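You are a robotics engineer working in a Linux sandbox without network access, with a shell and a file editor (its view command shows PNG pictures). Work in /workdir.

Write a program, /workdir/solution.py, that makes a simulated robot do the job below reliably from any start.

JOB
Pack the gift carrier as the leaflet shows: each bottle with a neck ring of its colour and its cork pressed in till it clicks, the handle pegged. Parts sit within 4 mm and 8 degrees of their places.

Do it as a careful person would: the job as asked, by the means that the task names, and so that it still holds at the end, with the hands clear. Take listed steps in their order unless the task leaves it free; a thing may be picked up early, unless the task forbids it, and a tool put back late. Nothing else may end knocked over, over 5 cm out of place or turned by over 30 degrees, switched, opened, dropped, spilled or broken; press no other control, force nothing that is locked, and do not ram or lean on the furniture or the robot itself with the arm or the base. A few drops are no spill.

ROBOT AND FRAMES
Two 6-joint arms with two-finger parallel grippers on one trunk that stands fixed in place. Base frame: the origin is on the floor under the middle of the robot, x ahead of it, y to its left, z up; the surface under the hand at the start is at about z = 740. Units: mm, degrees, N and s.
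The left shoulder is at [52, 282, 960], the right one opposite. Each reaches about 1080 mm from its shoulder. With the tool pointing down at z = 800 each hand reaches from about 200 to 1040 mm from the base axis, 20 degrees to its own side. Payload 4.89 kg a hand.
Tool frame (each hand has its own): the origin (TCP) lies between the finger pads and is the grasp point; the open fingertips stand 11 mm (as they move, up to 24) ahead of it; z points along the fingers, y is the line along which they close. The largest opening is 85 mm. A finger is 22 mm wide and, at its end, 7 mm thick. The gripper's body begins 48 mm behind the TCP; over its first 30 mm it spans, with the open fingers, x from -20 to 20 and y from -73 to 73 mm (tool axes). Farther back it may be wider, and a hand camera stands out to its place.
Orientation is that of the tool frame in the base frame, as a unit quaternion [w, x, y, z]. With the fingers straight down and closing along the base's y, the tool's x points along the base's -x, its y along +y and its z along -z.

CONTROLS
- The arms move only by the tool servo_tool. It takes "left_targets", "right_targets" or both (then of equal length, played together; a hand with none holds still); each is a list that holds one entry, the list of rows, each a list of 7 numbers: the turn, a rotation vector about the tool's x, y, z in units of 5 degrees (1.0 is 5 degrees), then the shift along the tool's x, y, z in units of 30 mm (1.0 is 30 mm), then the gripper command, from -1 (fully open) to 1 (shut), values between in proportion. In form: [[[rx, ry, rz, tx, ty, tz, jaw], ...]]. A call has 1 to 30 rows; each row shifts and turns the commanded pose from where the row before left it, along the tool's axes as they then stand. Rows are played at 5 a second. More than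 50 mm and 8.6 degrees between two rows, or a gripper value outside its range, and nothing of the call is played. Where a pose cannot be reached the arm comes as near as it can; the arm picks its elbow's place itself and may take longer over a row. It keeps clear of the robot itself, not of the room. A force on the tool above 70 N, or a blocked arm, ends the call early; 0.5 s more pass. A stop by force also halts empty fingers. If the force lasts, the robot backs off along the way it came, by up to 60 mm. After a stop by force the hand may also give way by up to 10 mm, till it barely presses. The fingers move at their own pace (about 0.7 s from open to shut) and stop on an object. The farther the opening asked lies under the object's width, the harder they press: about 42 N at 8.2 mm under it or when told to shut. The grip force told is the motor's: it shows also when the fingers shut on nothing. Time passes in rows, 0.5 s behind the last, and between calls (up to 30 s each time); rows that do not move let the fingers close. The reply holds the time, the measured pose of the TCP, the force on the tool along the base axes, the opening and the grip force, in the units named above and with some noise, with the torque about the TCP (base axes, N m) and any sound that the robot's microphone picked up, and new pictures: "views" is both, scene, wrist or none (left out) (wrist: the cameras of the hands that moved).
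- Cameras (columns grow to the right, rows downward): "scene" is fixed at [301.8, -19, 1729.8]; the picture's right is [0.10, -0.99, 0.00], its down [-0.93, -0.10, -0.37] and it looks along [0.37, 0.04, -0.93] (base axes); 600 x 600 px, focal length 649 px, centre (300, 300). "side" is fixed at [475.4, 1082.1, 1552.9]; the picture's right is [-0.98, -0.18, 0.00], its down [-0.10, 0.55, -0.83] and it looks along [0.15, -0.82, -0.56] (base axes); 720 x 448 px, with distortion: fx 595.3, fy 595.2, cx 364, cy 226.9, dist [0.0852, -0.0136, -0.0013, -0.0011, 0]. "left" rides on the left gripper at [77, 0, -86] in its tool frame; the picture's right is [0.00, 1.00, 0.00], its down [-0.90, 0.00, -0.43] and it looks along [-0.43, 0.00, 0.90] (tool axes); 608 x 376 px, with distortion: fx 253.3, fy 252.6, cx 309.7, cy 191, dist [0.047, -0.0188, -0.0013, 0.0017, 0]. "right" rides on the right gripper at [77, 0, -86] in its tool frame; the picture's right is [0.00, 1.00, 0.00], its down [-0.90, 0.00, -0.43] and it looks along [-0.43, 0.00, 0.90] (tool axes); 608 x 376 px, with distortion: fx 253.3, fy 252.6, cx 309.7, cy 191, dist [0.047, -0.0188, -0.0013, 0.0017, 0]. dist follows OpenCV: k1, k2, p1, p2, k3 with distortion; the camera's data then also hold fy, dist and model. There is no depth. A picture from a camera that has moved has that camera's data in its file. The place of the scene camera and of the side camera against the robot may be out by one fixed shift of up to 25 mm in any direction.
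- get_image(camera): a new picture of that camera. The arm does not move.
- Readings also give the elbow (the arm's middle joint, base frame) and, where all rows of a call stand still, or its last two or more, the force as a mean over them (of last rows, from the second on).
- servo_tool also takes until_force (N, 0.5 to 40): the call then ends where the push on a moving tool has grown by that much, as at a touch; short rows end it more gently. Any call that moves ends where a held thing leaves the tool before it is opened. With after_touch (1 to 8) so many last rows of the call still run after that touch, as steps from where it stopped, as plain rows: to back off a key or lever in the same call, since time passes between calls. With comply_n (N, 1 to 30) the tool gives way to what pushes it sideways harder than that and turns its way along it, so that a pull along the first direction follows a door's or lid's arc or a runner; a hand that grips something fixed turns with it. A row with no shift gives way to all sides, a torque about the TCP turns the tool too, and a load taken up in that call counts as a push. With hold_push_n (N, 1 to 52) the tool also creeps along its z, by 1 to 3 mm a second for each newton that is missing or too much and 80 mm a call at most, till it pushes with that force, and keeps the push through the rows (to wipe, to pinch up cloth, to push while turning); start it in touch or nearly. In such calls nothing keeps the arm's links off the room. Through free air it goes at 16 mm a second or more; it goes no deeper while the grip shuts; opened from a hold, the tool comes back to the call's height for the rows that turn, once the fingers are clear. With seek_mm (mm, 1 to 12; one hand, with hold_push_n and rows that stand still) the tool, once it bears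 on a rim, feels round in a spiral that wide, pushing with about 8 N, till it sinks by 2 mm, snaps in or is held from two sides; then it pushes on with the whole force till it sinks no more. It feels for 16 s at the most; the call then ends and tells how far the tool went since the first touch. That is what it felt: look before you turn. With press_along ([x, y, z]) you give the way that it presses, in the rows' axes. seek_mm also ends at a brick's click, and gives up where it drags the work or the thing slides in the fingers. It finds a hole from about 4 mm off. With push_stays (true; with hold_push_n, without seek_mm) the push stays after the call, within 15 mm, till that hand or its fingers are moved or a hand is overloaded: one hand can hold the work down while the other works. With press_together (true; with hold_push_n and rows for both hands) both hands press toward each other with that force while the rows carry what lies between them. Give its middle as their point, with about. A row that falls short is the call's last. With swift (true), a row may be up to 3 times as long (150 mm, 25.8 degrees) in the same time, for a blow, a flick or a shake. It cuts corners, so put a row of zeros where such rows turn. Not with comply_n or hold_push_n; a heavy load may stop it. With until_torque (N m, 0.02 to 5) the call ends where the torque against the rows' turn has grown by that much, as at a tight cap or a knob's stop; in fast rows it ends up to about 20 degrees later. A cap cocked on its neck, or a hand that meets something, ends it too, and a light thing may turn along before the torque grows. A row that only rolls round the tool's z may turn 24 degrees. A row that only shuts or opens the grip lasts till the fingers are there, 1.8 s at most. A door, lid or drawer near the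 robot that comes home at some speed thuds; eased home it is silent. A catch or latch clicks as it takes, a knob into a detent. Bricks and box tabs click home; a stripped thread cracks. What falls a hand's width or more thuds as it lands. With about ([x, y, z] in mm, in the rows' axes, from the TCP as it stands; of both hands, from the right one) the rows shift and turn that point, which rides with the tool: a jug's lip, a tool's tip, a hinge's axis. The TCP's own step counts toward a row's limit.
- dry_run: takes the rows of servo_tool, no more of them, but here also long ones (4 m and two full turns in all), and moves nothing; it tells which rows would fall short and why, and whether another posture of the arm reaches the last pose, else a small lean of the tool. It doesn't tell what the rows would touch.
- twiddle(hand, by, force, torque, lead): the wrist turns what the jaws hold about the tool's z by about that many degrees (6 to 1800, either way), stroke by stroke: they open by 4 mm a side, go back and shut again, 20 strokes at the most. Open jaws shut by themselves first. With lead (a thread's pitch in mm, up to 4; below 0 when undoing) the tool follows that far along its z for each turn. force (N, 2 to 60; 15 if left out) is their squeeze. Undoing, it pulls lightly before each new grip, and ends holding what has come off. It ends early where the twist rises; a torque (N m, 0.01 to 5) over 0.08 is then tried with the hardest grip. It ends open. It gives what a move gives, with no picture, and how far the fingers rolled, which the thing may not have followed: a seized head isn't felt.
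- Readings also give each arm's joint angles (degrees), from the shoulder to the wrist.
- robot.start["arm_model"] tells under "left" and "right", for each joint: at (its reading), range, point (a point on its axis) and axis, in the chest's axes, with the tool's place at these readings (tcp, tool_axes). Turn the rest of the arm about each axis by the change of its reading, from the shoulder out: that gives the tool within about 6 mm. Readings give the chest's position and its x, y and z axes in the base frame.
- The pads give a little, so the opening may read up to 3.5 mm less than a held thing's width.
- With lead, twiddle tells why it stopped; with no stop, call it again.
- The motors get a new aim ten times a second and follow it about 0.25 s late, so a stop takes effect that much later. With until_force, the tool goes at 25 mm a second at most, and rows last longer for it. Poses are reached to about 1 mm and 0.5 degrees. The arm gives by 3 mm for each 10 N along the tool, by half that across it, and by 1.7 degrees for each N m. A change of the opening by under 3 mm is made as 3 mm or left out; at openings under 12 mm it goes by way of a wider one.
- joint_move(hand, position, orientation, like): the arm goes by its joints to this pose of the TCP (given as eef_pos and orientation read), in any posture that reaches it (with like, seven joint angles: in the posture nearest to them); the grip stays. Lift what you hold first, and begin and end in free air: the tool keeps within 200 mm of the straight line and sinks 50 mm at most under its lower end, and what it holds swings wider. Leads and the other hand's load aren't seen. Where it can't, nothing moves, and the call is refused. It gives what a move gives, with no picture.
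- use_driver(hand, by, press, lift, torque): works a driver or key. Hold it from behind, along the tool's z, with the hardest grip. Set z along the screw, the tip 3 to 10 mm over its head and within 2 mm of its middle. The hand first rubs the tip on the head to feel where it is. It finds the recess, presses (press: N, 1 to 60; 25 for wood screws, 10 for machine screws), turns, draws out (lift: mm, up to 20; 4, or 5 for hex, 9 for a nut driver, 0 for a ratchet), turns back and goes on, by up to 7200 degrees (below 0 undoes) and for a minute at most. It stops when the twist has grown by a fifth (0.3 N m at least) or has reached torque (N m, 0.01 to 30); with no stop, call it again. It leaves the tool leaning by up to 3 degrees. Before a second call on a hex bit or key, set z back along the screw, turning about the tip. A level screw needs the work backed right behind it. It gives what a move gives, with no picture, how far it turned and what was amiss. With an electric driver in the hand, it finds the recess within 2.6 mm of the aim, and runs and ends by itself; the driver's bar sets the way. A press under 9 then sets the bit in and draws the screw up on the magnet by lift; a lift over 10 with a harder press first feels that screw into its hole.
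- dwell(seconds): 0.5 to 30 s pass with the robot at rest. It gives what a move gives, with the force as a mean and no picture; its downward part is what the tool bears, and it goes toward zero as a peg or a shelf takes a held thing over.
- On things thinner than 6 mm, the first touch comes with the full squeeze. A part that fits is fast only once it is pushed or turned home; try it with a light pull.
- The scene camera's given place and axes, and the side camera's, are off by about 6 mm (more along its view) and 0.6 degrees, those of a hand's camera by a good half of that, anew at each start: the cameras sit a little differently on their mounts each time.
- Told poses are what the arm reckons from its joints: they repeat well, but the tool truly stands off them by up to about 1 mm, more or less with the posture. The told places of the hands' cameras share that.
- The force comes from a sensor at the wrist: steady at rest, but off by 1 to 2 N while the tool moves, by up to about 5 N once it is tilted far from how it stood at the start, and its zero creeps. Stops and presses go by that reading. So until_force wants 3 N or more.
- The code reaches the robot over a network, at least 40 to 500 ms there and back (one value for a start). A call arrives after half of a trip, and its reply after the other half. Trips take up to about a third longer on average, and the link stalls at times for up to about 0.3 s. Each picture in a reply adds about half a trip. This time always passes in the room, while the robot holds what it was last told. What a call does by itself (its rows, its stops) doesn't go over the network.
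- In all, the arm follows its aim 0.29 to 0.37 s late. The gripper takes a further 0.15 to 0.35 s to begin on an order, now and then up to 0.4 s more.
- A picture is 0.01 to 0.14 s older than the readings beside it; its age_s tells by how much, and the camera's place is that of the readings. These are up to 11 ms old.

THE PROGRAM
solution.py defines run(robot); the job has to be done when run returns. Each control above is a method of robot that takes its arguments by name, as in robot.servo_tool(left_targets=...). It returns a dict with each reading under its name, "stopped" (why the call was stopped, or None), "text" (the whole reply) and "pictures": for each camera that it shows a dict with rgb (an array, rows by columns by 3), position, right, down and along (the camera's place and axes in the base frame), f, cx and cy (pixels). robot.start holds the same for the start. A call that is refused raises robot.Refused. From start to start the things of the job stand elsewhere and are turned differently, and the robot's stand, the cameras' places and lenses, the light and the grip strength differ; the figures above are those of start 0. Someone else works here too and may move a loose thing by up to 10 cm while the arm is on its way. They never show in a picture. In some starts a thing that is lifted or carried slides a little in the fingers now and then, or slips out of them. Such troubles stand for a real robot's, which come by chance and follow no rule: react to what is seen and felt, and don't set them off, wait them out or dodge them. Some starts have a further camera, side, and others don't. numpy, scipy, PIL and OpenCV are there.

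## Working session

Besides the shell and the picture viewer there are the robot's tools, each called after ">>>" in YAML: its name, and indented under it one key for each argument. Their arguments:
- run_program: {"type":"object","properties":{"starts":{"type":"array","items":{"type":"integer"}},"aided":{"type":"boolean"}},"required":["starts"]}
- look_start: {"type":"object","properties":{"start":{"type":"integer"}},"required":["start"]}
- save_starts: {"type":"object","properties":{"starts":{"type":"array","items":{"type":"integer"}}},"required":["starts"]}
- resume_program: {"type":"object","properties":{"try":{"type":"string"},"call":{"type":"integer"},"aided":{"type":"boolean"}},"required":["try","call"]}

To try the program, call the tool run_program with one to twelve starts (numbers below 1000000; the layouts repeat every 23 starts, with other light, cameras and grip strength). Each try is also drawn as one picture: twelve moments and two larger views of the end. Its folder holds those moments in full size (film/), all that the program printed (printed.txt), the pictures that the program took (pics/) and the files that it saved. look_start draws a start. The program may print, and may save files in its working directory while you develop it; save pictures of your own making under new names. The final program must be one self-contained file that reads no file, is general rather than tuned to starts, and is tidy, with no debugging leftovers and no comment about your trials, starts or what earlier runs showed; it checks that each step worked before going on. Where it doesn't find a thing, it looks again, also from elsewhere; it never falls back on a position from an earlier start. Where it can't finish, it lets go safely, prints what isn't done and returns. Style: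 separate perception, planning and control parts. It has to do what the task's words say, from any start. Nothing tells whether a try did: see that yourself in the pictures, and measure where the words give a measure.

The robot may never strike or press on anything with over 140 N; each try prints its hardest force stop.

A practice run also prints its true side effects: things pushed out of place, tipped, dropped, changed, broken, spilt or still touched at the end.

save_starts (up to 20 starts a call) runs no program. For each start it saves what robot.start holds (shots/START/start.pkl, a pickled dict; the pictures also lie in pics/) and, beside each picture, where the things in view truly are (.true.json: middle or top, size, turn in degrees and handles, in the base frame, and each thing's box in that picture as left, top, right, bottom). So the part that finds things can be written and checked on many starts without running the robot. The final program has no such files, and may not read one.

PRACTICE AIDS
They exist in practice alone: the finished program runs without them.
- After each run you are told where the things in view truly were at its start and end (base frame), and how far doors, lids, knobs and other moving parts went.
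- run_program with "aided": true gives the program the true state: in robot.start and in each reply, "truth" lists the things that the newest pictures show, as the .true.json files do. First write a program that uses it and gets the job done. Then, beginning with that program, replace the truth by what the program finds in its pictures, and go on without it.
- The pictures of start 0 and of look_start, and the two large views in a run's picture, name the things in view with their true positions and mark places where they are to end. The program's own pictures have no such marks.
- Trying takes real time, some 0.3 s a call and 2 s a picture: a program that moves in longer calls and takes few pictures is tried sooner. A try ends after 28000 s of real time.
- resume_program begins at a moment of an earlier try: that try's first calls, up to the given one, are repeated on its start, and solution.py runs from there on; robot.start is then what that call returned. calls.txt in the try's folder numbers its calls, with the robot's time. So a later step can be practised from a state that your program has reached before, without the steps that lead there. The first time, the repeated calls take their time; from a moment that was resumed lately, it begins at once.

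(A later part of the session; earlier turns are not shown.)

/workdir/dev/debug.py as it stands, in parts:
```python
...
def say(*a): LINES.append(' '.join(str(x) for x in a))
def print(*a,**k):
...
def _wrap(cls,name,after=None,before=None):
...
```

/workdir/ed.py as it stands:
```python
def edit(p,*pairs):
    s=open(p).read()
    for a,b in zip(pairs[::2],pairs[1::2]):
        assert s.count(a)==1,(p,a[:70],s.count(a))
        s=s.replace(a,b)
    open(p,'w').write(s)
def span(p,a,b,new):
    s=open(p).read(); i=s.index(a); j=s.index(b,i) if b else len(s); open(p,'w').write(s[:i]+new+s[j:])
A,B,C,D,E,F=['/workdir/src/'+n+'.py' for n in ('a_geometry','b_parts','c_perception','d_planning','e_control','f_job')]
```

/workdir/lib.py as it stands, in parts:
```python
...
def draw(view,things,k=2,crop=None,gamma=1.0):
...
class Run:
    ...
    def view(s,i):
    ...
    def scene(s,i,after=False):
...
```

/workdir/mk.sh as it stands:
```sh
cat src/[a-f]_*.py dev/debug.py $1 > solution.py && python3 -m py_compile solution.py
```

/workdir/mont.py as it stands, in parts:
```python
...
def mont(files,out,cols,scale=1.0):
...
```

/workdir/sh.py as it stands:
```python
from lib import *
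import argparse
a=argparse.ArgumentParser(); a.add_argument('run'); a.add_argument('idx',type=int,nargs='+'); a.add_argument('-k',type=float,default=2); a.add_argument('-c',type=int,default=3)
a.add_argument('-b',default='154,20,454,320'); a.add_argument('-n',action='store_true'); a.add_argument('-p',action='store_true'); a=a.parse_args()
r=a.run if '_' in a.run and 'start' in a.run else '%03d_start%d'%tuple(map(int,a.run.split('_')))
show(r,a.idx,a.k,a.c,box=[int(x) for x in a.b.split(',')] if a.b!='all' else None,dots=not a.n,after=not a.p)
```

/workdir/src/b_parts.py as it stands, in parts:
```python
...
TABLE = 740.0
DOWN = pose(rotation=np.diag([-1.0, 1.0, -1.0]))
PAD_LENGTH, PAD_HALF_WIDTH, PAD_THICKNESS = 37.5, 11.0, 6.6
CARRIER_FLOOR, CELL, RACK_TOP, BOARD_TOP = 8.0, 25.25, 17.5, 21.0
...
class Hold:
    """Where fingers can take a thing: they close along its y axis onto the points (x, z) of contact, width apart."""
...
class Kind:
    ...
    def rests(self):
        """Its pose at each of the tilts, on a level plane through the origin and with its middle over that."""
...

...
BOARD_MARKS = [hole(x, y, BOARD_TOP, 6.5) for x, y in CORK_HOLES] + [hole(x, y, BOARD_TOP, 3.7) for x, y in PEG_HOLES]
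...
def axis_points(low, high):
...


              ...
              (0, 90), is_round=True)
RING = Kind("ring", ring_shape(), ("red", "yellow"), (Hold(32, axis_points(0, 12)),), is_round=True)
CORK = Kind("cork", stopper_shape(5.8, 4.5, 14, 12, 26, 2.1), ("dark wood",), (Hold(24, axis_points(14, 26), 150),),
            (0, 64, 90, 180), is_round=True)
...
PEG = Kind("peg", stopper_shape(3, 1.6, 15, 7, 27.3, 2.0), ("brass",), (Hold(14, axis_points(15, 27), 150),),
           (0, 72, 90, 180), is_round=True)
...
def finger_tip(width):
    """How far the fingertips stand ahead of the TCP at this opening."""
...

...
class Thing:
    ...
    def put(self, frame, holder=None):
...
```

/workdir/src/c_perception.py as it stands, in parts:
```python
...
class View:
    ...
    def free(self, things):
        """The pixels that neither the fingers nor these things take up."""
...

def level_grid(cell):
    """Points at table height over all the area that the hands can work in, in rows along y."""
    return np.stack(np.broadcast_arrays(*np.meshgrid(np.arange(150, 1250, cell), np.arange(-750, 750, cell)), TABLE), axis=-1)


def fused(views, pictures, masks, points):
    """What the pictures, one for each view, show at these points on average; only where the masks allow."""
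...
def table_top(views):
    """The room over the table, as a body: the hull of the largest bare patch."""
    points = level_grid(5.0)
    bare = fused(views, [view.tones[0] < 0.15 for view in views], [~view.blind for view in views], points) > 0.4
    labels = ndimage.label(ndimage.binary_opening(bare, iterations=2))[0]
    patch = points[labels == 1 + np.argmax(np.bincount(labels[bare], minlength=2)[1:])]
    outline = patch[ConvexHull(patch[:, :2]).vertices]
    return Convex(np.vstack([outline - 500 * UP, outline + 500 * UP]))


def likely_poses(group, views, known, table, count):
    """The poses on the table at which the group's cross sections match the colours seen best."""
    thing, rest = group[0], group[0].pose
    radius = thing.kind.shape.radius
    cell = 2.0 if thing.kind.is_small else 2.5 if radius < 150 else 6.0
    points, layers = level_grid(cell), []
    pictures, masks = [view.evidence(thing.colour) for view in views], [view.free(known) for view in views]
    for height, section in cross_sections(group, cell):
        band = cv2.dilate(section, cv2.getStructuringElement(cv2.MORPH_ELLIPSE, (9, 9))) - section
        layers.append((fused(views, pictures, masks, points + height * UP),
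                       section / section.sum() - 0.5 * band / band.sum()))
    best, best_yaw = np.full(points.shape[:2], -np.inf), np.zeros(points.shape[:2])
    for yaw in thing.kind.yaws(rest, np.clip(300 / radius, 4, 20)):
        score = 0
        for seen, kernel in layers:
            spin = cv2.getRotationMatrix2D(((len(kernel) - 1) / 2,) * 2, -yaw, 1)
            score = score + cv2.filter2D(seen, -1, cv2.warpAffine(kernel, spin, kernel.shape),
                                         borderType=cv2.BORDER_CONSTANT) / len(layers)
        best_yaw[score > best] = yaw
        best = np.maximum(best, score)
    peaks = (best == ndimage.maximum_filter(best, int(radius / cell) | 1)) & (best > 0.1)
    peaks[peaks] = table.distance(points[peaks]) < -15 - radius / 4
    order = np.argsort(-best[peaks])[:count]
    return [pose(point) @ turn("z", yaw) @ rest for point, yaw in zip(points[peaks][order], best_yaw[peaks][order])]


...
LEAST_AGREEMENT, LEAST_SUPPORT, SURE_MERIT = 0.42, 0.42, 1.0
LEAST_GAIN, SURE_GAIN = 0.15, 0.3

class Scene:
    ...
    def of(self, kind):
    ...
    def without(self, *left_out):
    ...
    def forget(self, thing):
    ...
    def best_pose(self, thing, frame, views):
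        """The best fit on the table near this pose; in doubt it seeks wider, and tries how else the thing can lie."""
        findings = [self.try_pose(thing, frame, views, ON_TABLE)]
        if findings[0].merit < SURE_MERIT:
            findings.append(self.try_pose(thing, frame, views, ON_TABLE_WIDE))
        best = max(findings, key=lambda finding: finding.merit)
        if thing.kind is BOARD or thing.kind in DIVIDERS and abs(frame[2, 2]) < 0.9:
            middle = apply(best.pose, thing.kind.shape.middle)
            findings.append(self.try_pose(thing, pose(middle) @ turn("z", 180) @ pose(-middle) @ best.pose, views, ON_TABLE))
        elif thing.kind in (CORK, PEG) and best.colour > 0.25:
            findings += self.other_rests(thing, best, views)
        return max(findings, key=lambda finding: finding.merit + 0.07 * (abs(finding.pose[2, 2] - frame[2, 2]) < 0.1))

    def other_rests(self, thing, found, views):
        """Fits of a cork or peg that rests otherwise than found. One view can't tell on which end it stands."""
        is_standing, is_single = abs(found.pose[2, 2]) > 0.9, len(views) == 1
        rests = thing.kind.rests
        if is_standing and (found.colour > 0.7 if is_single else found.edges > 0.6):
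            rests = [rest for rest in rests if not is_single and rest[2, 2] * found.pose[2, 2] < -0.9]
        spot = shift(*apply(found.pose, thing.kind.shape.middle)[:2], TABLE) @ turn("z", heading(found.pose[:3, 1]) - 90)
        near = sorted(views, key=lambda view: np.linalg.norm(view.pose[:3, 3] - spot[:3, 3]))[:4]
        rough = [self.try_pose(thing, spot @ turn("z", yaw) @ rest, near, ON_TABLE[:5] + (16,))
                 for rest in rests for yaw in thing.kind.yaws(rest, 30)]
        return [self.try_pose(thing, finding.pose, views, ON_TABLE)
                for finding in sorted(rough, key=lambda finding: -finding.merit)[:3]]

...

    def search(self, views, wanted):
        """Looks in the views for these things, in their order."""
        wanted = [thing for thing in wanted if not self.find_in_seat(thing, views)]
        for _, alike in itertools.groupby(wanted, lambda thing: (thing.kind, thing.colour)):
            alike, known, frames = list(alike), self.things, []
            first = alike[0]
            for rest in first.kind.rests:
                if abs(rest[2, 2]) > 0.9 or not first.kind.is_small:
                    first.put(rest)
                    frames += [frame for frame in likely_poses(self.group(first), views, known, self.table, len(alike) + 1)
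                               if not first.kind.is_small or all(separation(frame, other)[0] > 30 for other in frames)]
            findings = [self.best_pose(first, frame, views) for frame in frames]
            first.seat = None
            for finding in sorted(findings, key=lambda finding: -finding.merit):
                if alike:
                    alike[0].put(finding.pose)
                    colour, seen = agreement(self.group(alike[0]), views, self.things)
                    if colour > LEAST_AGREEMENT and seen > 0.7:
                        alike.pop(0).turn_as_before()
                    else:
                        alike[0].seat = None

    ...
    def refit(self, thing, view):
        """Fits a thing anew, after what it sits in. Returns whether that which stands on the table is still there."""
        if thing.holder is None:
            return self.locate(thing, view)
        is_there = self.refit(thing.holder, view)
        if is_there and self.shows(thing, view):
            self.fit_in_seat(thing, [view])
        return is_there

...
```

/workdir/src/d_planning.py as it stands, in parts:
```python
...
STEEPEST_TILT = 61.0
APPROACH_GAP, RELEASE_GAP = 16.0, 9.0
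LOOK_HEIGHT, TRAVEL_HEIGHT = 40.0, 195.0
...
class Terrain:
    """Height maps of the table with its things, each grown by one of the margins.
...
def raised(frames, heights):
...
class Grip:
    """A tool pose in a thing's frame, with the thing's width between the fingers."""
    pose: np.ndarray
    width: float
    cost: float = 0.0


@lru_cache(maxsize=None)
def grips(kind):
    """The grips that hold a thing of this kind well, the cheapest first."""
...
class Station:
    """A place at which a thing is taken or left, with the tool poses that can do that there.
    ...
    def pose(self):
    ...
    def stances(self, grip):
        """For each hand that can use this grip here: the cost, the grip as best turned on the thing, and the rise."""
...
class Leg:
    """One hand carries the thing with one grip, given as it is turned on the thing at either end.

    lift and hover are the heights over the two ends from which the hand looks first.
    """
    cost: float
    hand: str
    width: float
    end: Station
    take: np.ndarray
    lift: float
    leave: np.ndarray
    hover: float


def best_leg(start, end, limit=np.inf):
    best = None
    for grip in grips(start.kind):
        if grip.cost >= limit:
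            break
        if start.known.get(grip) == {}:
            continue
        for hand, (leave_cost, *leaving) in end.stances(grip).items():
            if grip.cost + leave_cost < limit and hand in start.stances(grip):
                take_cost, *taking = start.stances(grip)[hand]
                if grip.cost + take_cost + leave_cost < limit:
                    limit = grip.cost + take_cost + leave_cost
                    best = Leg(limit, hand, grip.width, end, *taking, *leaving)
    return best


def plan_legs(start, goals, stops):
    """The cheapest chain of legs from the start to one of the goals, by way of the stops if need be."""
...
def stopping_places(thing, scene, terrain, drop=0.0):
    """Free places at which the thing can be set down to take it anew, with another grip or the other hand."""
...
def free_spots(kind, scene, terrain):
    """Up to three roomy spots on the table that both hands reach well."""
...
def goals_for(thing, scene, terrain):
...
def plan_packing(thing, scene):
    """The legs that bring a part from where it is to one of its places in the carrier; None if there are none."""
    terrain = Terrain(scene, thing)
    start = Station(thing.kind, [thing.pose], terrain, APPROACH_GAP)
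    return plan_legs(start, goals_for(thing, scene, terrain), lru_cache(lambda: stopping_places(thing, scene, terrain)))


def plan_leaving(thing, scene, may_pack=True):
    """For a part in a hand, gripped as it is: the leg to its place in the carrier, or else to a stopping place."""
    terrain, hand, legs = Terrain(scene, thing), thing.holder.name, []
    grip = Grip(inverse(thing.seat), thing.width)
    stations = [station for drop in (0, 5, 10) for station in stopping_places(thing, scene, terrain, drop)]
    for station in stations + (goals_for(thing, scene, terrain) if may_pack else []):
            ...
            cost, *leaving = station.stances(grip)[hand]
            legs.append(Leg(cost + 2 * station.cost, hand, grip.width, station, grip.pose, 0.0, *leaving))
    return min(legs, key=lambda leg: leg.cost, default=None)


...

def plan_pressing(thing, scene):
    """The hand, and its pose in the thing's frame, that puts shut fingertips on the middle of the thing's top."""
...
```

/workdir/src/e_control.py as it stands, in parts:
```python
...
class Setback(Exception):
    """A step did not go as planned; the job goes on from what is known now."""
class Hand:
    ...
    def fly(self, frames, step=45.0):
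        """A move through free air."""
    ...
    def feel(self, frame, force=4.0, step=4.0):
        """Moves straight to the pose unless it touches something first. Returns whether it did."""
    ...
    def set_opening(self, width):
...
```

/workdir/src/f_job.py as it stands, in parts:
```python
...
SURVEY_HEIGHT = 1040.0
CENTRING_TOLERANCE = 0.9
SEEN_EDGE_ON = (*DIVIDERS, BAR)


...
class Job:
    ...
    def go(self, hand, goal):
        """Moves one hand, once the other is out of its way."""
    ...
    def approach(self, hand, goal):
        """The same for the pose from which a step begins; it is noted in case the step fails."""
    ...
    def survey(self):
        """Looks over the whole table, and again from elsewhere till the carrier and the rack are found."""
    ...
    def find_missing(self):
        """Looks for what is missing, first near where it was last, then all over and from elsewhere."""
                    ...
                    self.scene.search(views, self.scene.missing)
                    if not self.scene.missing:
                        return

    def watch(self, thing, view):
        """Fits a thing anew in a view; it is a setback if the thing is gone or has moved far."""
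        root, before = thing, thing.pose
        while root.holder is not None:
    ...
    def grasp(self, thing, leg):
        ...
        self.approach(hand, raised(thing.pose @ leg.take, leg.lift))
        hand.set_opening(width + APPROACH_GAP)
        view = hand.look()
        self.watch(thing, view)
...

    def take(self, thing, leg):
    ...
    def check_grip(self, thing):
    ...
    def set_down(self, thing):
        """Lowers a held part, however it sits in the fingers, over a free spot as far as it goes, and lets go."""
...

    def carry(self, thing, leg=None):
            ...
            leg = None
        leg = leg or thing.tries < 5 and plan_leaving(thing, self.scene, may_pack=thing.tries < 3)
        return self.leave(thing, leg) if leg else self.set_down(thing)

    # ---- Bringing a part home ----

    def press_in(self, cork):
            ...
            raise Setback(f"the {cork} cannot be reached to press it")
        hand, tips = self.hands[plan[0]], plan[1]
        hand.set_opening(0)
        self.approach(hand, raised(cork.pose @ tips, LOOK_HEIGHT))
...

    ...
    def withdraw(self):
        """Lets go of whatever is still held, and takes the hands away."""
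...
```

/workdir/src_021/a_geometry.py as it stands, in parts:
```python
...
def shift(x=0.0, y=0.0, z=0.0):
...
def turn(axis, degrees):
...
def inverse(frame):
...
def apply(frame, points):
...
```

```bash
cd /workdir; head -22 runs/025_start102/log.txt | cut -c1-200; echo; sed -n '/cork has slipped/,$p' runs/025_start106/log.txt | grep -v "^    v\|^    feel\|^    open" | cut -c1-200 | head -30; grep -B8 "cork has slipped" runs/025_start106/log.txt | cut -c1-200; sed -n 53,57p runs/025_start102/calls.txt | cut -c1-250
```

```text
  search 14 ['rack', 'red bottle', 'red bottle', 'yellow bottle', 'yellow bottle', 'handle bar', 'red ring', 'red ring', 'yellow ring', 'yellow ring', 'cork', 'cork', 'cork', 'cork', 'peg', 'peg']
  search 14 []
TAKE slot-up divider [735.2 201.5 745.8] call 31 t82 left c6.2 +0/-103>+0/-2 tip [-19.8   0.   44.5]
    v14 rack ok [-0.2 -0.6  0.  -0.  -0.   0.4] e0.66 c0.97 
    v14 slot-up divider ok [-0.3 -0.9  0.  -0.  -0.   0.5] e0.68 
    v15 rack ok [ 0.5 -0.1  0.   0.  -0.   0.2] e0.60 c0.97 
    v15 slot-up divider ok [ 0.5  0.4 -0.  -0.  -0.   0.4] e0.70 
    feel 39 free [-0.2 -0.7  0.8] F [-0.1 -0.2 -0.1] M [20 10 30]
    open 0 5.0 grip 35.6 F [-0.2 -0.1  0.1]
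    v16 aside  e0.76 [-1.2 -1.6 -0.3] e0.78 [-1.2 -1.6 -0.5] 
  LEAVE [891.9 118.3 747.8] on carrier call 47
    v18 hand  [-0.1  0.  -0.  -0.1  0.  -0. ] e0.75 alt 0.77 [-0.7  1.4 -0.7] w 5.0 F [-0.2 -0.3  0.3] 
    v18 carrier ok [-0.5 -0.5  0.  -0.   0.  -0.1] e0.83 c0.98 
    feel 52 free [-0.1 -0.   1.1] F [-0.1  0.3  0.1] M [-30 -20  20]
    v19 hand unseen
    v19 carrier ok [ 0.3 -0.1  0.   0.   0.   0.1] e0.83 c0.98 
      ! 55 stopped in row 13 (left hand): the held thing left the tool; the commanded pose is now the measured one |  
    feel 55 HIT [ 0.9  2.3 14.9] F [-0.2  0.2  0.6] M [-50 -20   0]
>>> Setback: the slot-up divider met something on the way to its place.
>>> Setback: the slot-up divider has slipped out of the fingers.
  search 3 ['slot-up divider']
  search 6 ['slot-up divider']

>>> Setback: the cork has slipped out of the fingers.
  search 3 [('cork', [704.0, -133.0, 750.0], np.float64(0.4))]
TAKE cork [ 869.2 -202.8  739.7] call 357 t855 right c1.6 +0/150>+0/122 tip [ 0.   0.  12.5]
  LEAVE [730.6  49.  853.3] on yellow bottle call 366
  reached [0.5 0.3 3.7 0.1 0.1 0.2] F [ 0.1 -0.7  0.3]
PRESS call 377
      ! 387 stopped in row 13 (left hand): the force on the tool changed by as much as was asked; the commanded pose now lies on the row's line, as far along as t | heard: snap 
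    press True snap F [-1.   0.8  3.2]
TAKE cork [ 959.3 -113.2  739.7] call 388 t930 right c2.3 +20/-135>+20/152 tip [ 2.4  0.6 12.5]
  LEAVE [802.1  52.3 853.5] on yellow bottle call 400
  reached [-0.9 -0.4  1.8  0.1  0.   0.1] F [-0.9 -1.   0.7]
PRESS call 414
      ! 425 stopped in row 13 (left hand): the force on the tool changed by as much as was asked; the commanded pose now lies on the row's line, as far along as t | heard: snap 
    press True snap F [-0.5  0.4  3.7]
>>> Setback: the cork cannot be reached.
  search 3 [('cork', [704.0, -133.0, 750.0], np.float64(0.4))]
>>> Setback: the cork cannot be reached.
  search 3 [('cork', [704.0, -133.0, 750.0], np.float64(0.4))]
>>> Setback: the cork cannot be reached.
  search 3 [('cork', [704.0, -133.0, 750.0], np.float64(0.4))]
>>> Setback: the cork cannot be reached.
  search 3 [('cork', [704.0, -133.0, 750.0], np.float64(0.4))]
>>> Setback: the cork cannot be reached.
>>> Not packed: cork, handle bar, peg, peg.
Traceback (most recent call last):
  File "solution.py", line 2101, in pack
    self.advance(parts)
    ~~~~~~~~~~~~^^^^^^^
  File "solution.py", line 2094, in advance
    raise Setback(f"the {thing} cannot be reached")
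TAKE cork [ 677.7 -327.7  739.7] call 335 t794 right c1.6 +0/-150>+0/122 tip [ 0.   0.  12.5]
    v85 cork ok [ 0.2  0.   0.  -0.  -0.  -0. ] e0.92 c0.82 
    v86 cork ok [-0.2  0.   0.  -0.  -0.   0. ] e0.75 c0.88 
    feel 345 free [-0.2  0.1  0.3] F [ 0.4 -0.8 -0.7] M [110  80  10]
    open 0 24.0 grip 35.7 F [ 0.3 -0.6 -0.4]
  LEAVE [730.6  49.  853.3] on yellow bottle call 347
      ! 349 stopped in row 30 (right hand): the held thing left the tool; the commanded pose is now the measured one | heard: thud 
>>> Setback: the right hand was stopped on its way: stopped in row 30 (right hand): the held thing left the tool; the commanded pose is now the measured one.
>>> Setback: the cork has slipped out of the fingers.
53 173.2 s servo_tool
54 174.7 s servo_tool
55 177.9 s servo_tool
56 179.7 s servo_tool
57 181.7 s servo_tool
```

```bash
cd /workdir; export OMP_NUM_THREADS=1; python3 sh.py 25_102 16 17 18 19 20 21 -k 1.1 -c 3 -b all
```

```text
(no output)
```

View /workdir/v/a.png

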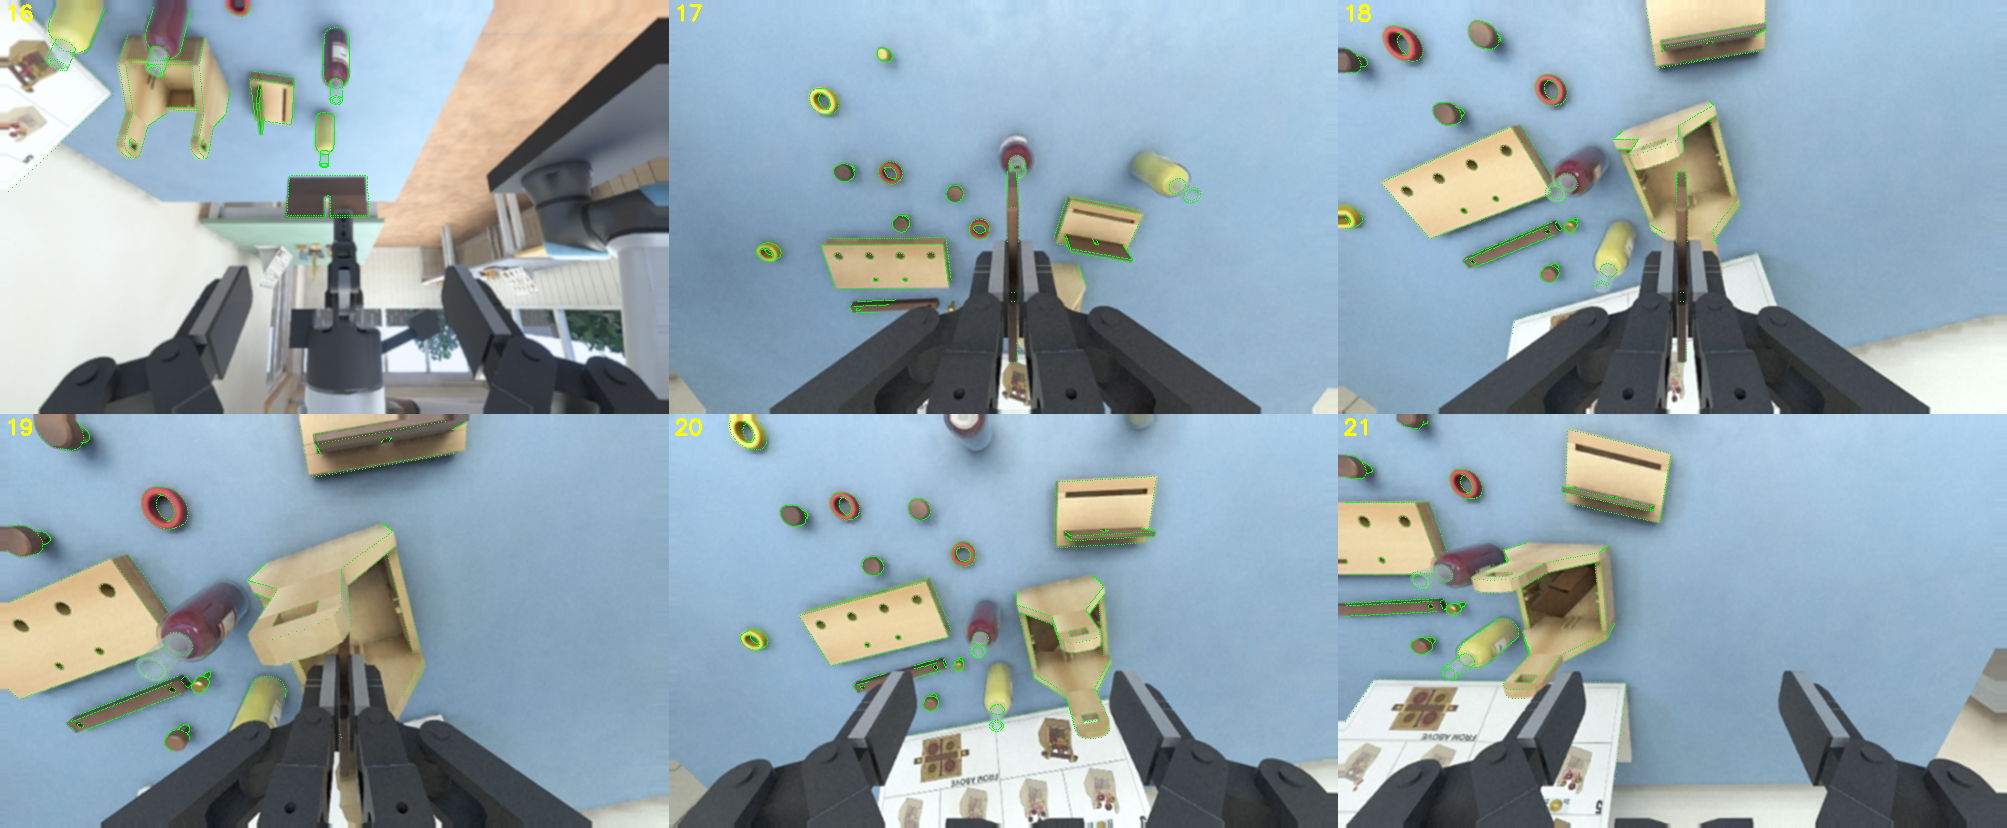

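```bash
cd /workdir; export OMP_NUM_THREADS=1; python3 - <<'EOF'
from lib import *
r=Run('025_start106'); n=len(r.log); sc=r.scene(n-1); sc.search([r.view(i) for i in range(n-3,n)],sc.missing)
t=[t for t in sc.of(CORK) if t.holder is None][0]; print(t.pose, sc.board.pose[:3,3], apply(inverse(sc.board.pose),t.middle))
ter=Terrain(sc,t); st=Station(CORK,[t.pose],ter,APPROACH_GAP); print(sum(len(st.stances(g)) for g in grips(CORK)))
print([(str(o),np.round(o.middle-t.middle)) for o in sc.things if np.linalg.norm(o.middle-t.middle)<120])
vs=sorted([r.view(i) for i in range(n-8,n)],key=lambda v:np.linalg.norm(v.pose[:3,3]-t.middle))[:3]
mont([draw(v,sc.things,4,(t.middle,100)) for v in vs],'v/b.png',3)
EOF
```

```text
[[   0.07   -0.99    0.14  702.36]
 [   0.43    0.16    0.89 -144.37]
 [  -0.9     0.      0.44  743.98]
 [   0.      0.      0.      1.  ]] [ 775.28 -145.01  740.11] [-12.18 -71.05   9.7 ]
0
[('board', array([ 71., -12.,   1.])), ('cork', array([0., 0., 0.]))]
```

View /workdir/v/b.png

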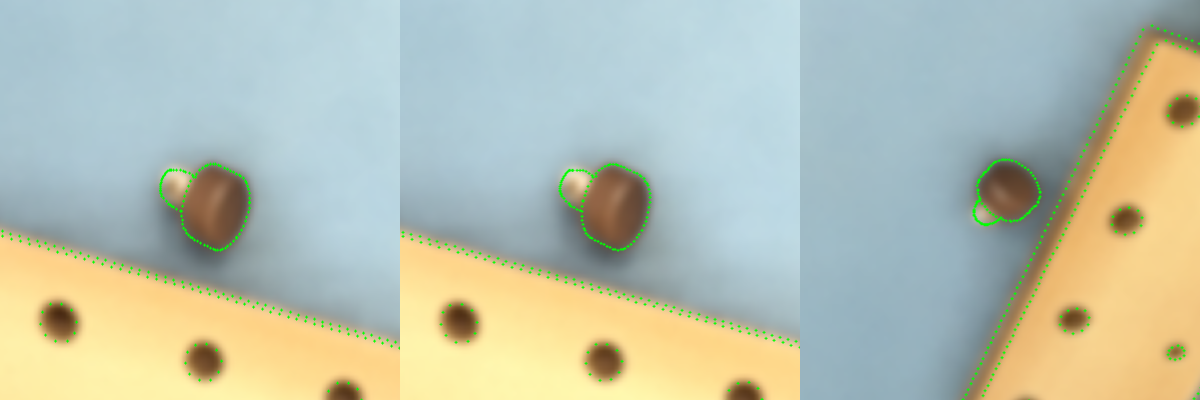

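```bash
cd /workdir; cp -r src src_025; cat > /tmp/e.py <<'EOF'
from ed import *
edit(D,'APPROACH_GAP, RELEASE_GAP = 16.0, 9.0','APPROACH_GAP, TIGHT_GAP, RELEASE_GAP = 16.0, 7.0, 9.0',
'''    width: float
    end: Station
''','''    width: float
    gap: float
    end: Station
''','Leg(limit, hand, grip.width, end,','Leg(limit, hand, grip.width, start.gap, end,',
'hand, grip.width, station, grip.pose, 0.0','hand, grip.width, 0.0, station, grip.pose, 0.0',
'''    lift and hover are the heights over the two ends from which the hand looks first.
''','''    The fingers come down open by gap; lift and hover are the heights over the two ends from which the hand looks first.
''',
'''    start = Station(thing.kind, [thing.pose], terrain, APPROACH_GAP)
    return plan_legs(start, goals_for(thing, scene, terrain), lru_cache(lambda: stopping_places(thing, scene, terrain)))
''','''    goals, stops = goals_for(thing, scene, terrain), lru_cache(lambda: stopping_places(thing, scene, terrain))
    roomy, tight = (Station(thing.kind, [thing.pose], terrain, gap) for gap in (APPROACH_GAP, TIGHT_GAP))
    return plan_legs(roomy, goals, stops) or plan_legs(tight, goals, stops)
''')
span(D,'def plan_pressing(',None,'''def best_stance(station, choices):
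    """The hand that best takes one of these grips at the station, the grip as it is turned, and the rise; or None."""
    options = [(grip.cost + cost, hand, choice, rise)
               for grip in choices for hand, (cost, choice, rise) in station.stances(grip).items()]
    return min(options, key=lambda option: option[0])[1:] if options else None


def plan_pressing(thing, scene):
    """The stance that puts shut fingertips on the middle of the thing's top."""
    top = shift(z=thing.kind.shape.corners[:, 2].max())
    tips = [Grip(top @ turn("y", tilt) @ DOWN @ shift(np.sign(tilt) * (PAD_HALF_WIDTH - 1), 0, -finger_tip(0)), 0.0,
                 abs(tilt) / 30) for tilt in range(-40, 41, 10)]
    return best_stance(Station(thing.kind, [thing.pose], Terrain(scene, thing), 0.0), tips)


def plan_fishing(thing, scene):
    """The hand, opening, tool pose and rise for pinching a small part from whatever side is free, like a ring."""
    place = shift(*thing.middle[:2], apply(thing.pose, thing.kind.shape.corners)[:, 2].min())
    terrain = Terrain(scene, thing)
    for gap in (APPROACH_GAP, TIGHT_GAP) if thing.kind.is_small else ():
        stance = best_stance(Station(RING, [place], terrain, gap), grips(RING))
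        if stance:
            return stance[0], RING.holds[0].width + gap, place @ stance[1], stance[2]
    return None
''')
edit(B,'''(Hold(32, axis_points(0, 12)),), is_round=True)''','''(Hold(32, axis_points(0, 12)),), (0, 90), is_round=True)''')
edit(C,'''        elif thing.kind in (CORK, PEG) and best.colour''','''        elif thing.kind.is_small and best.colour''',
'''Fits of a cork or peg that rests''','''Fits of a small part that rests''',
'''    def search(self, views, wanted):''','''    def find_on_board(self, thing, views):
        """Looks for a small part where the top of the board is least like its wood; how it lies stays open."""
        spots = level_grid(np.arange(-92, 93, 2.0), np.arange(-38, 39, 2.0), BOARD_TOP)
        points, masks = apply(self.board.pose, spots), [view.free(self.without(self.board)) for view in views]
        tones = np.dstack([fused(views, pictures, masks, points) for pictures in zip(*(view.tones for view in views))])
        oddness = np.linalg.norm(tones - np.median(tones, axis=(0, 1)), axis=-1)
        for mark in BOARD_MARKS:
            middle = mark[1:].mean(axis=0)
            oddness[np.linalg.norm(spots - middle, axis=-1) < np.linalg.norm(mark[0] - middle) + 3] = 0
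        oddness = ndimage.gaussian_filter(oddness, 3, mode="constant")
        if oddness.max() > LEAST_ODDNESS:
            thing.put(pose(points.reshape(-1, 3)[oddness.argmax()]))
        return thing.is_found

    def search(self, views, wanted):''',
'''def level_grid(cell):
    """Points at table height over all the area that the hands can work in, in rows along y."""
    return np.stack(np.broadcast_arrays(*np.meshgrid(np.arange(150, 1250, cell), np.arange(-750, 750, cell)), TABLE), axis=-1)
''','''def level_grid(xs, ys, z):
    return np.stack(np.broadcast_arrays(*np.meshgrid(xs, ys), z), axis=-1)


def table_grid(cell):
    """Points at table height over all the area that the hands can work in, in rows along y."""
    return level_grid(np.arange(150, 1250, cell), np.arange(-750, 750, cell), TABLE)
''','points = level_grid(5.0)','points = table_grid(5.0)','points, layers = level_grid(cell)','points, layers = table_grid(cell)',
'LEAST_GAIN, SURE_GAIN = 0.15, 0.3','LEAST_GAIN, SURE_GAIN, LEAST_ODDNESS = 0.15, 0.3, 0.1')
edit(F,'''        hand.set_opening(width + APPROACH_GAP)
        view''','''        hand.set_opening(width + leg.gap)
        view''','''            hand.set_opening(width + APPROACH_GAP)
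''','''            hand.set_opening(width + leg.gap)
''','''                    if not self.scene.missing:
                        return
''','''                    if not self.scene.missing:
                        return
            for thing in self.scene.missing if self.scene.board.is_found else ():
                if thing.kind.is_small and self.scene.find_on_board(thing, views):
                    return self.fish_out(thing)
''','''    # ---- Bringing a part home ----
''','''    def fish_out(self, thing):
        """Pinches a part that no proper grip can take, however it lies, and sets it down on a free spot."""
        plan = plan_fishing(thing, self.scene)
        if plan is None:
            self.scene.forget(thing)
            raise Setback(f"the {thing} cannot be reached")
        hand, opening, tool, lift = self.hands[plan[0]], *plan[1:]
        self.approach(hand, raised(tool, lift))
        hand.set_opening(opening)
        hand.feel(raised(tool, -1))
        hand.set_opening(0)
        thing.put(thing.pose, hand)
        thing.width, thing.tries = max(hand.width, 5.0), MOST_TRIES
        hand.fly([raised(hand.aim, 20)], 8)
        self.check_grip(thing)
        self.set_down(thing)

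    # ---- Bringing a part home ----
''','thing.tries < 5 and','thing.tries < MOST_TRIES and','CENTRING_TOLERANCE = 0.9\n','CENTRING_TOLERANCE = 0.9\nMOST_TRIES = 5\n',
'''            if thing.holder is None:
                self.scene.forget(thing)
            raise Setback(f"the {thing} cannot be reached")
''','''            if thing.holder is None:
                return self.fish_out(thing)
            raise Setback(f"the {thing} cannot be reached")
''','''        hand, tips = self.hands[plan[0]], plan[1]
''','''        hand, tips = self.hands[plan[0]], plan[1]
''')
EOF
python3 /tmp/e.py
cat > dev/e10.py <<'EOF'
# puts small parts on the board or against things, then has the job recover them
MAXSET=12
def _put(job,t,where,tilt=0,yaw=0,h=3):
    ter=Terrain(job.scene,t); st=Station(t.kind,[t.pose],ter,APPROACH_GAP)
    rest=t.kind.rests[t.kind.tilts.index(tilt)]
    goal=raised(where@turn('z',yaw)@rest,h)
    leg=best_leg(st,Station(t.kind,[raised(goal,16),goal],ter,RELEASE_GAP))
    if not leg: say('NO LEG for',t); return False
    job.take(t,leg); hand=t.holder; tool=goal@leg.leave
    job.go(hand,raised(tool,leg.hover)); hand.feel(tool); hand.set_opening(t.width+9); hand.fly([raised(hand.aim,40)],15); job.scene.forget(t)
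    return True
def _recover(job,t):
    for _ in range(4):
        try:
            job.find_missing()
            if t.is_found:
                if getattr(t,'force',0): t.force=0; job.fish_out(t); continue
                break
        except Setback as e: print(f'Setback: {e}')
    SHORT.append(f'{t}: '+(str(t.middle.round()) if t.is_found else 'LOST'))
_wrap(Job,'fish_out',None,lambda s,t:say(f'FISH {t} {t.middle} call {NCALL[0]-2}'))
def _run(robot):
    job=Job(robot); job.survey(); sc=job.scene
    near=lambda L:sorted(L,key=lambda t:np.linalg.norm(t.middle-sc.board.middle))
    rings=sc.of(RING)
    for t,where,tilt,yaw in [(near(sc.of(CORK))[0],shift(50,15,21),64,40),(near(sc.of(PEG))[0],shift(-60,10,21),72,100),(near([r for r in rings if r.colour=='yellow'])[0],shift(0,5,21),0,0)]:
        try:
            if _put(job,t,sc.board.pose@where,tilt,yaw): _recover(job,t)
        except Setback as e: print(f'Setback: {e}')
    for t,tilt in [(near(sc.of(PEG))[-1],72),(near(sc.of(CORK))[1],64),(near([r for r in rings if r.colour=='red'])[0],90)]:
        try:
            spot=next(free_spots(t.kind,sc,Terrain(sc,t)))
            if any(_put(job,t,shift(*spot,TABLE),tilt,yaw,1) for yaw in (0,90,180,270)):
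                t.force=t.kind is not RING; _recover(job,t)
                if t.kind is RING: SHORT.append(f'axis {t.pose[2,2]:.1f}')
        except Setback as e: print(f'Setback: {e}')
    job.withdraw()
EOF
sh mk.sh dev/e10.py; export OMP_NUM_THREADS=1; python3 - <<'EOF'
from lib import *
r=Run('025_start106'); n=len(r.log); sc=r.scene(n-1); sc.search([r.view(i) for i in range(n-3,n)],sc.missing)
t=[t for t in sc.of(CORK) if t.holder is None][0]; t0=time.time(); L=plan_packing(t,sc); print(L and [(l.hand,l.gap,round(l.cost)) for l in L],time.time()-t0); print(plan_fishing(t,sc),time.time()-t0)
LEAST_ODDNESS=0
import scipy.ndimage as N
g=N.gaussian_filter
def gf(*a,**k):
    o=g(*a,**k); print(round(o.max(),3),end=' '); return o
ndimage.gaussian_filter=gf
for s in range(100,110):
    r=Run(f'025_start{s}'); sc=r.scene(14); t=sc.of(PEG)[0]; t.seat=None; sc.find_on_board(t,[r.view(i) for i in range(14)])
EOF
```

```text
None 5.10132908821106
('left', 48.0, array([[  -1.  ,    0.  ,    0.  ,  704.21],
       [   0.  ,    1.  ,    0.  , -132.84],
       [   0.  ,    0.  ,   -1.  ,  765.01],
       [   0.  ,    0.  ,    0.  ,    1.  ]]), np.float64(195.0634480393203)) 5.635432243347168
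0.122 0.132 0.147 0.115 0.135 0.149 0.171 0.121 0.137 0.126 
```

```bash
cd /workdir && ls && wc -l src/*.py && cat mk.sh && cat dev/e10.py && cat dev/debug.py
```

```text
__pycache__
dev
ed.py
inhand.pkl
lib.py
mk.sh
mont.py
pics
plan_all.txt
runs
scenes
scenes_old
sh.py
shots
solution.py
src
src_013
src_014
src_016
src_018
src_021
src_025
start0
t1.py
t10.py
t11.py
t12.py
t13.py
t14.py
t15.py
t16.py
t17.py
t18.py
t19.py
t2.py
t20.py
t21.py
t22.py
t23.py
t24.py
t25.py
t26.py
t27.py
t28.py
t29.py
t3.py
t30.py
t31.py
t32.py
t33.py
t34.py
t35.py
t36.py
t37.py
t38.py
t39.py
t4.py
t40.py
t5.py
t6.py
t7.py
t8.py
t9.py
tr.py
v
vl.py
   196 src/a_geometry.py
   250 src/b_parts.py
   623 src/c_perception.py
   584 src/d_planning.py
   124 src/e_control.py
   416 src/f_job.py
  2193 total
cat src/[a-f]_*.py dev/debug.py $1 > solution.py && python3 -m py_compile solution.py
# puts small parts on the board or against things, then has the job recover them
MAXSET=12
def _put(job,t,where,tilt=0,yaw=0,h=3):
    ter=Terrain(job.scene,t); st=Station(t.kind,[t.pose],ter,APPROACH_GAP)
    rest=t.kind.rests[t.kind.tilts.index(tilt)]
    goal=raised(where@turn('z',yaw)@rest,h)
    leg=best_leg(st,Station(t.kind,[raised(goal,16),goal],ter,RELEASE_GAP))
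    if not leg: say('NO LEG for',t); return False
    job.take(t,leg); hand=t.holder; tool=goal@leg.leave
    job.go(hand,raised(tool,leg.hover)); hand.feel(tool); hand.set_opening(t.width+9); hand.fly([raised(hand.aim,40)],15); job.scene.forget(t)
    return True
def _recover(job,t):
    for _ in range(4):
        try:
            job.find_missing()
            if t.is_found:
                if getattr(t,'force',0): t.force=0; job.fish_out(t); continue
                break
        except Setback as e: print(f'Setback: {e}')
    SHORT.append(f'{t}: '+(str(t.middle.round()) if t.is_found else 'LOST'))
_wrap(Job,'fish_out',None,lambda s,t:say(f'FISH {t} {t.middle} call {NCALL[0]-2}'))
def _run(robot):
    job=Job(robot); job.survey(); sc=job.scene
    near=lambda L:sorted(L,key=lambda t:np.linalg.norm(t.middle-sc.board.middle))
    rings=sc.of(RING)
    for t,where,tilt,yaw in [(near(sc.of(CORK))[0],shift(50,15,21),64,40),(near(sc.of(PEG))[0],shift(-60,10,21),72,100),(near([r for r in rings if r.colour=='yellow'])[0],shift(0,5,21),0,0)]:
        try:
            if _put(job,t,sc.board.pose@where,tilt,yaw): _recover(job,t)
        except Setback as e: print(f'Setback: {e}')
    for t,tilt in [(near(sc.of(PEG))[-1],72),(near(sc.of(CORK))[1],64),(near([r for r in rings if r.colour=='red'])[0],90)]:
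        try:
            spot=next(free_spots(t.kind,sc,Terrain(sc,t)))
            if any(_put(job,t,shift(*spot,TABLE),tilt,yaw,1) for yaw in (0,90,180,270)):
                t.force=t.kind is not RING; _recover(job,t)
                if t.kind is RING: SHORT.append(f'axis {t.pose[2,2]:.1f}')
        except Setback as e: print(f'Setback: {e}')
    job.withdraw()

# ---- debug wrapper (not part of the solution) ----
import pickle,sys,traceback,time as _time,builtins
np.set_printoptions(precision=1,suppress=True,linewidth=200)
LOG=[]; JOB=[]; NCALL=[0]; LINES=[]; SHORT=[]; LAST=[None]; MAXSET=globals().get("MAXSET",9)
def say(*a): LINES.append(' '.join(str(x) for x in a))
def print(*a,**k):
    say('>>>',*a)
    if a[0].startswith(('The carrier is','Not packed')): return
    SHORT.append(f'[{NCALL[0]-2}] '+' '.join(str(x) for x in a).replace('Setback: the ',''))
    if len(SHORT)>MAXSET: raise RuntimeError('too many setbacks')
def six(T): return np.concatenate([T[:3,3],rotation_vector(T)])
def snap():
    if not JOB: return None
    sc=JOB[0].scene
    return [(None if t.seat is None else t.seat.copy(), None if t.holder is None else t.holder.name if isinstance(t.holder,Hand) else sc.inventory.index(t.holder)) for t in sc.inventory]
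def _wrap(cls,name,after=None,before=None):
    if not hasattr(cls,name): return
    f=getattr(cls,name)
    def g(self,*a,**k):
        c=before(self,*a,**k) if before else None
        r=f(self,*a,**k)
        if after: after(self,r,c,*a,**k)
        return r
    setattr(cls,name,g)
_wrap(Job,'__init__',lambda s,r,c,*a:JOB.append(s))
def _read(s,r,c,reply):
    NCALL[0]+=1; s.torque=np.array(reply[s.name+'_ft_torque']); s.reply=LAST[0]=reply
    extra=[l for l in reply['text'].split('\n') if not l.startswith(('left','right','time_s','chest','stopped in row'))]
    st=reply['stopped']
    if NCALL[0]>2 and ((st and 'as was asked' not in st) or any(w in reply['text'].lower() for w in ('sound','click','thud','heard'))): say('      !',NCALL[0]-2,st and st[:150],'|',' '.join(extra)[:300],[k for k in reply if not k.startswith(('left','right','chest'))] if 'KEYS' in globals() else '')
_wrap(Hand,'read',_read)
def _look(s,v,c):
    v.index=len(LOG); v.truth=s.reply.get('truth')
    LOG.append(dict(hand=s.name,pic=s.picture,tool=v.tool,width=s.width,mount=s.camera.mount.copy(),state=snap(),call=NCALL[0]-2,truth=v.truth,poses={n:h.pose for n,h in JOB[0].hands.items()}))
_wrap(Hand,'look',_look)
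def _err(t,v):
    if not v.truth or not t.is_found: return ''
    key={'handle bar':'bar','slot-up divider':'divider','slot-down divider':'divider'}.get(t.kind.name,t.kind.name)
    U=[u for u in v.truth if key in u['name'] and (key!='bottle' or 'carrier' not in u['name'])]
    if not U: return ''
    u=min(U,key=lambda u:np.linalg.norm(u['centre']-t.middle)); d=t.middle-u['centre']
    return '' if np.linalg.norm(d)>40 else f'ERR{d} tilt {u["tilt"]}/{np.degrees(np.arccos(min(1,abs(t.pose[2,2])))):.1f}'
_wrap(Hand,'feel',lambda s,r,c,T,*a,**k:say('    feel',NCALL[0]-2,'HIT' if r else 'free',s.pose[:3,3]-T[:3,3],'F',s.force,'M',(s.torque*1000).round().astype(int)))
_wrap(Hand,'set_opening',lambda s,r,c,*a,**k:say('    open',round(s.opening),s.width,'grip',s.reply[s.name+'_finger_force'],'F',s.force) if s.opening==0 else None)
def _delta(t,c): 
    P=t.pose; return np.concatenate([t.middle-apply(c,t.kind.shape.middle),rotation_vector(P@inverse(c))])
FITS=[]; _fit=fit
def fit(group,views,others,sigmas,axes=None):
    r=_fit(group,views,others,sigmas,axes); FITS.append((r,group[0].seat.copy())); return r
FOUND=[]
_wrap(Scene,'best_pose',lambda s,r,c,*a:FOUND.append(r))
def _refit(s,r,c,t,v):
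    q=('e%.2f c%.2f'%(FOUND[-1].edges,FOUND[-1].colour) if len(FOUND)>c[2] else 'unseen') if t.holder is None else ('e%.2f'%FITS[-1][0] if len(FITS)>c[1] and np.allclose(FITS[-1][1],t.seat) else 'unseen')
    say(f'    v{v.index} {t.kind.name} {"ok" if r else "GONE"}',_delta(t,c[0]),q,_err(t,v))
_wrap(Scene,'refit',_refit,lambda s,t,*a,**k:(t.pose.copy(),len(FITS),len(FOUND)))
def _inhand(s,r,c,t,v):
    if len(FITS)==c[1]: return say(f'    v{v.index} hand unseen')
    say(f'    v{v.index} hand','SLID' if r else '',six(t.seat@inverse(c[0])),'e%.2f alt %.2f'%(FITS[-2][0],FITS[-1][0]),six(FITS[-1][1]@inverse(c[0]))[[0,2,4]],'w',t.holder.width,'F',t.holder.force,_err(t,v))
_wrap(Scene,'fit_in_hand',_inhand,lambda s,t,*a,**k:(t.seat.copy(),len(FITS)))
def _aside(s,r,c,t,v):
    v=v[0]
    say(f'    v{v.index} aside','SLID' if r else '',' '.join('e%.2f %s'%(e,six(st@inverse(c[0]))[[0,2,4]]) for e,st in (FITS[-4],FITS[-1])),_err(t,v))
_wrap(Scene,'fit_from_both_hands',_aside,lambda s,t,*a,**k:(t.seat.copy(),len(FITS)))
_wrap(Scene,'search',lambda s,r,c,views,*a:say('  search',len(views),[(str(t),np.round(t.middle).tolist(),round(t.pose[2,2],1)) if t.is_found else str(t) for t in c] if len(c)<4 else s.missing and [str(t) for t in s.missing]),lambda s,*a:s.missing)
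_wrap(Hand,'push',lambda s,r,c,*a:say('    push','BLOCKED' if r else 'ok','F',s.force,'M',(s.torque*1000).round().astype(int)))
_wrap(Hand,'press_down',lambda s,r,c,*a:say('    press',r,s.heard,'F',s.force))
_wrap(Job,'press_in',None,lambda s,t:say(f'PRESS call {NCALL[0]-2}'))
_wrap(Job,'centre',lambda s,r,c,t:say('  centred',six(t.seat)),lambda s,t:say(f'CENTRE call {NCALL[0]-2}'))
def _tl(T): return '%+.0f/%.0f'%(np.degrees(np.arcsin(T[2,0])),heading(-T[:3,0]))
_wrap(Job,'take',None,lambda s,t,l:say(f'TAKE {t} {t.pose[:3,3]} call {NCALL[0]-2} t{LAST[0]["time_s"]:.0f} {l.hand} c{l.cost:.1f} {_tl(t.pose@l.take)}>{_tl(l.end.pose@l.leave)} tip',apply(l.leave,[0,0,finger_tip(l.width)])))
_wrap(Job,'leave',None,lambda s,t,l:say(f'  LEAVE {l.end.pose[:3,3]} on {l.end.holder} call {NCALL[0]-2}'))
_wrap(Job,'release',None,lambda s,t,st:say('  reached',six(inverse(st.present_way()[-1])@t.pose),'F',t.holder.force))
_run=run
def run(robot):
    try: _run(robot)
    except Exception as e: say(traceback.format_exc()); SHORT.append(repr(e)[:200])
    open('log.txt','w').write('\n'.join(LINES)+'\n')
    builtins.print(' '.join(SHORT)[:500], '| packed', sum(t.is_packed for t in JOB[0].scene.inventory),'home',sum(t.is_home for t in JOB[0].scene.inventory))
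    pickle.dump((LOG,snap()),open('log.pkl','wb'))
```

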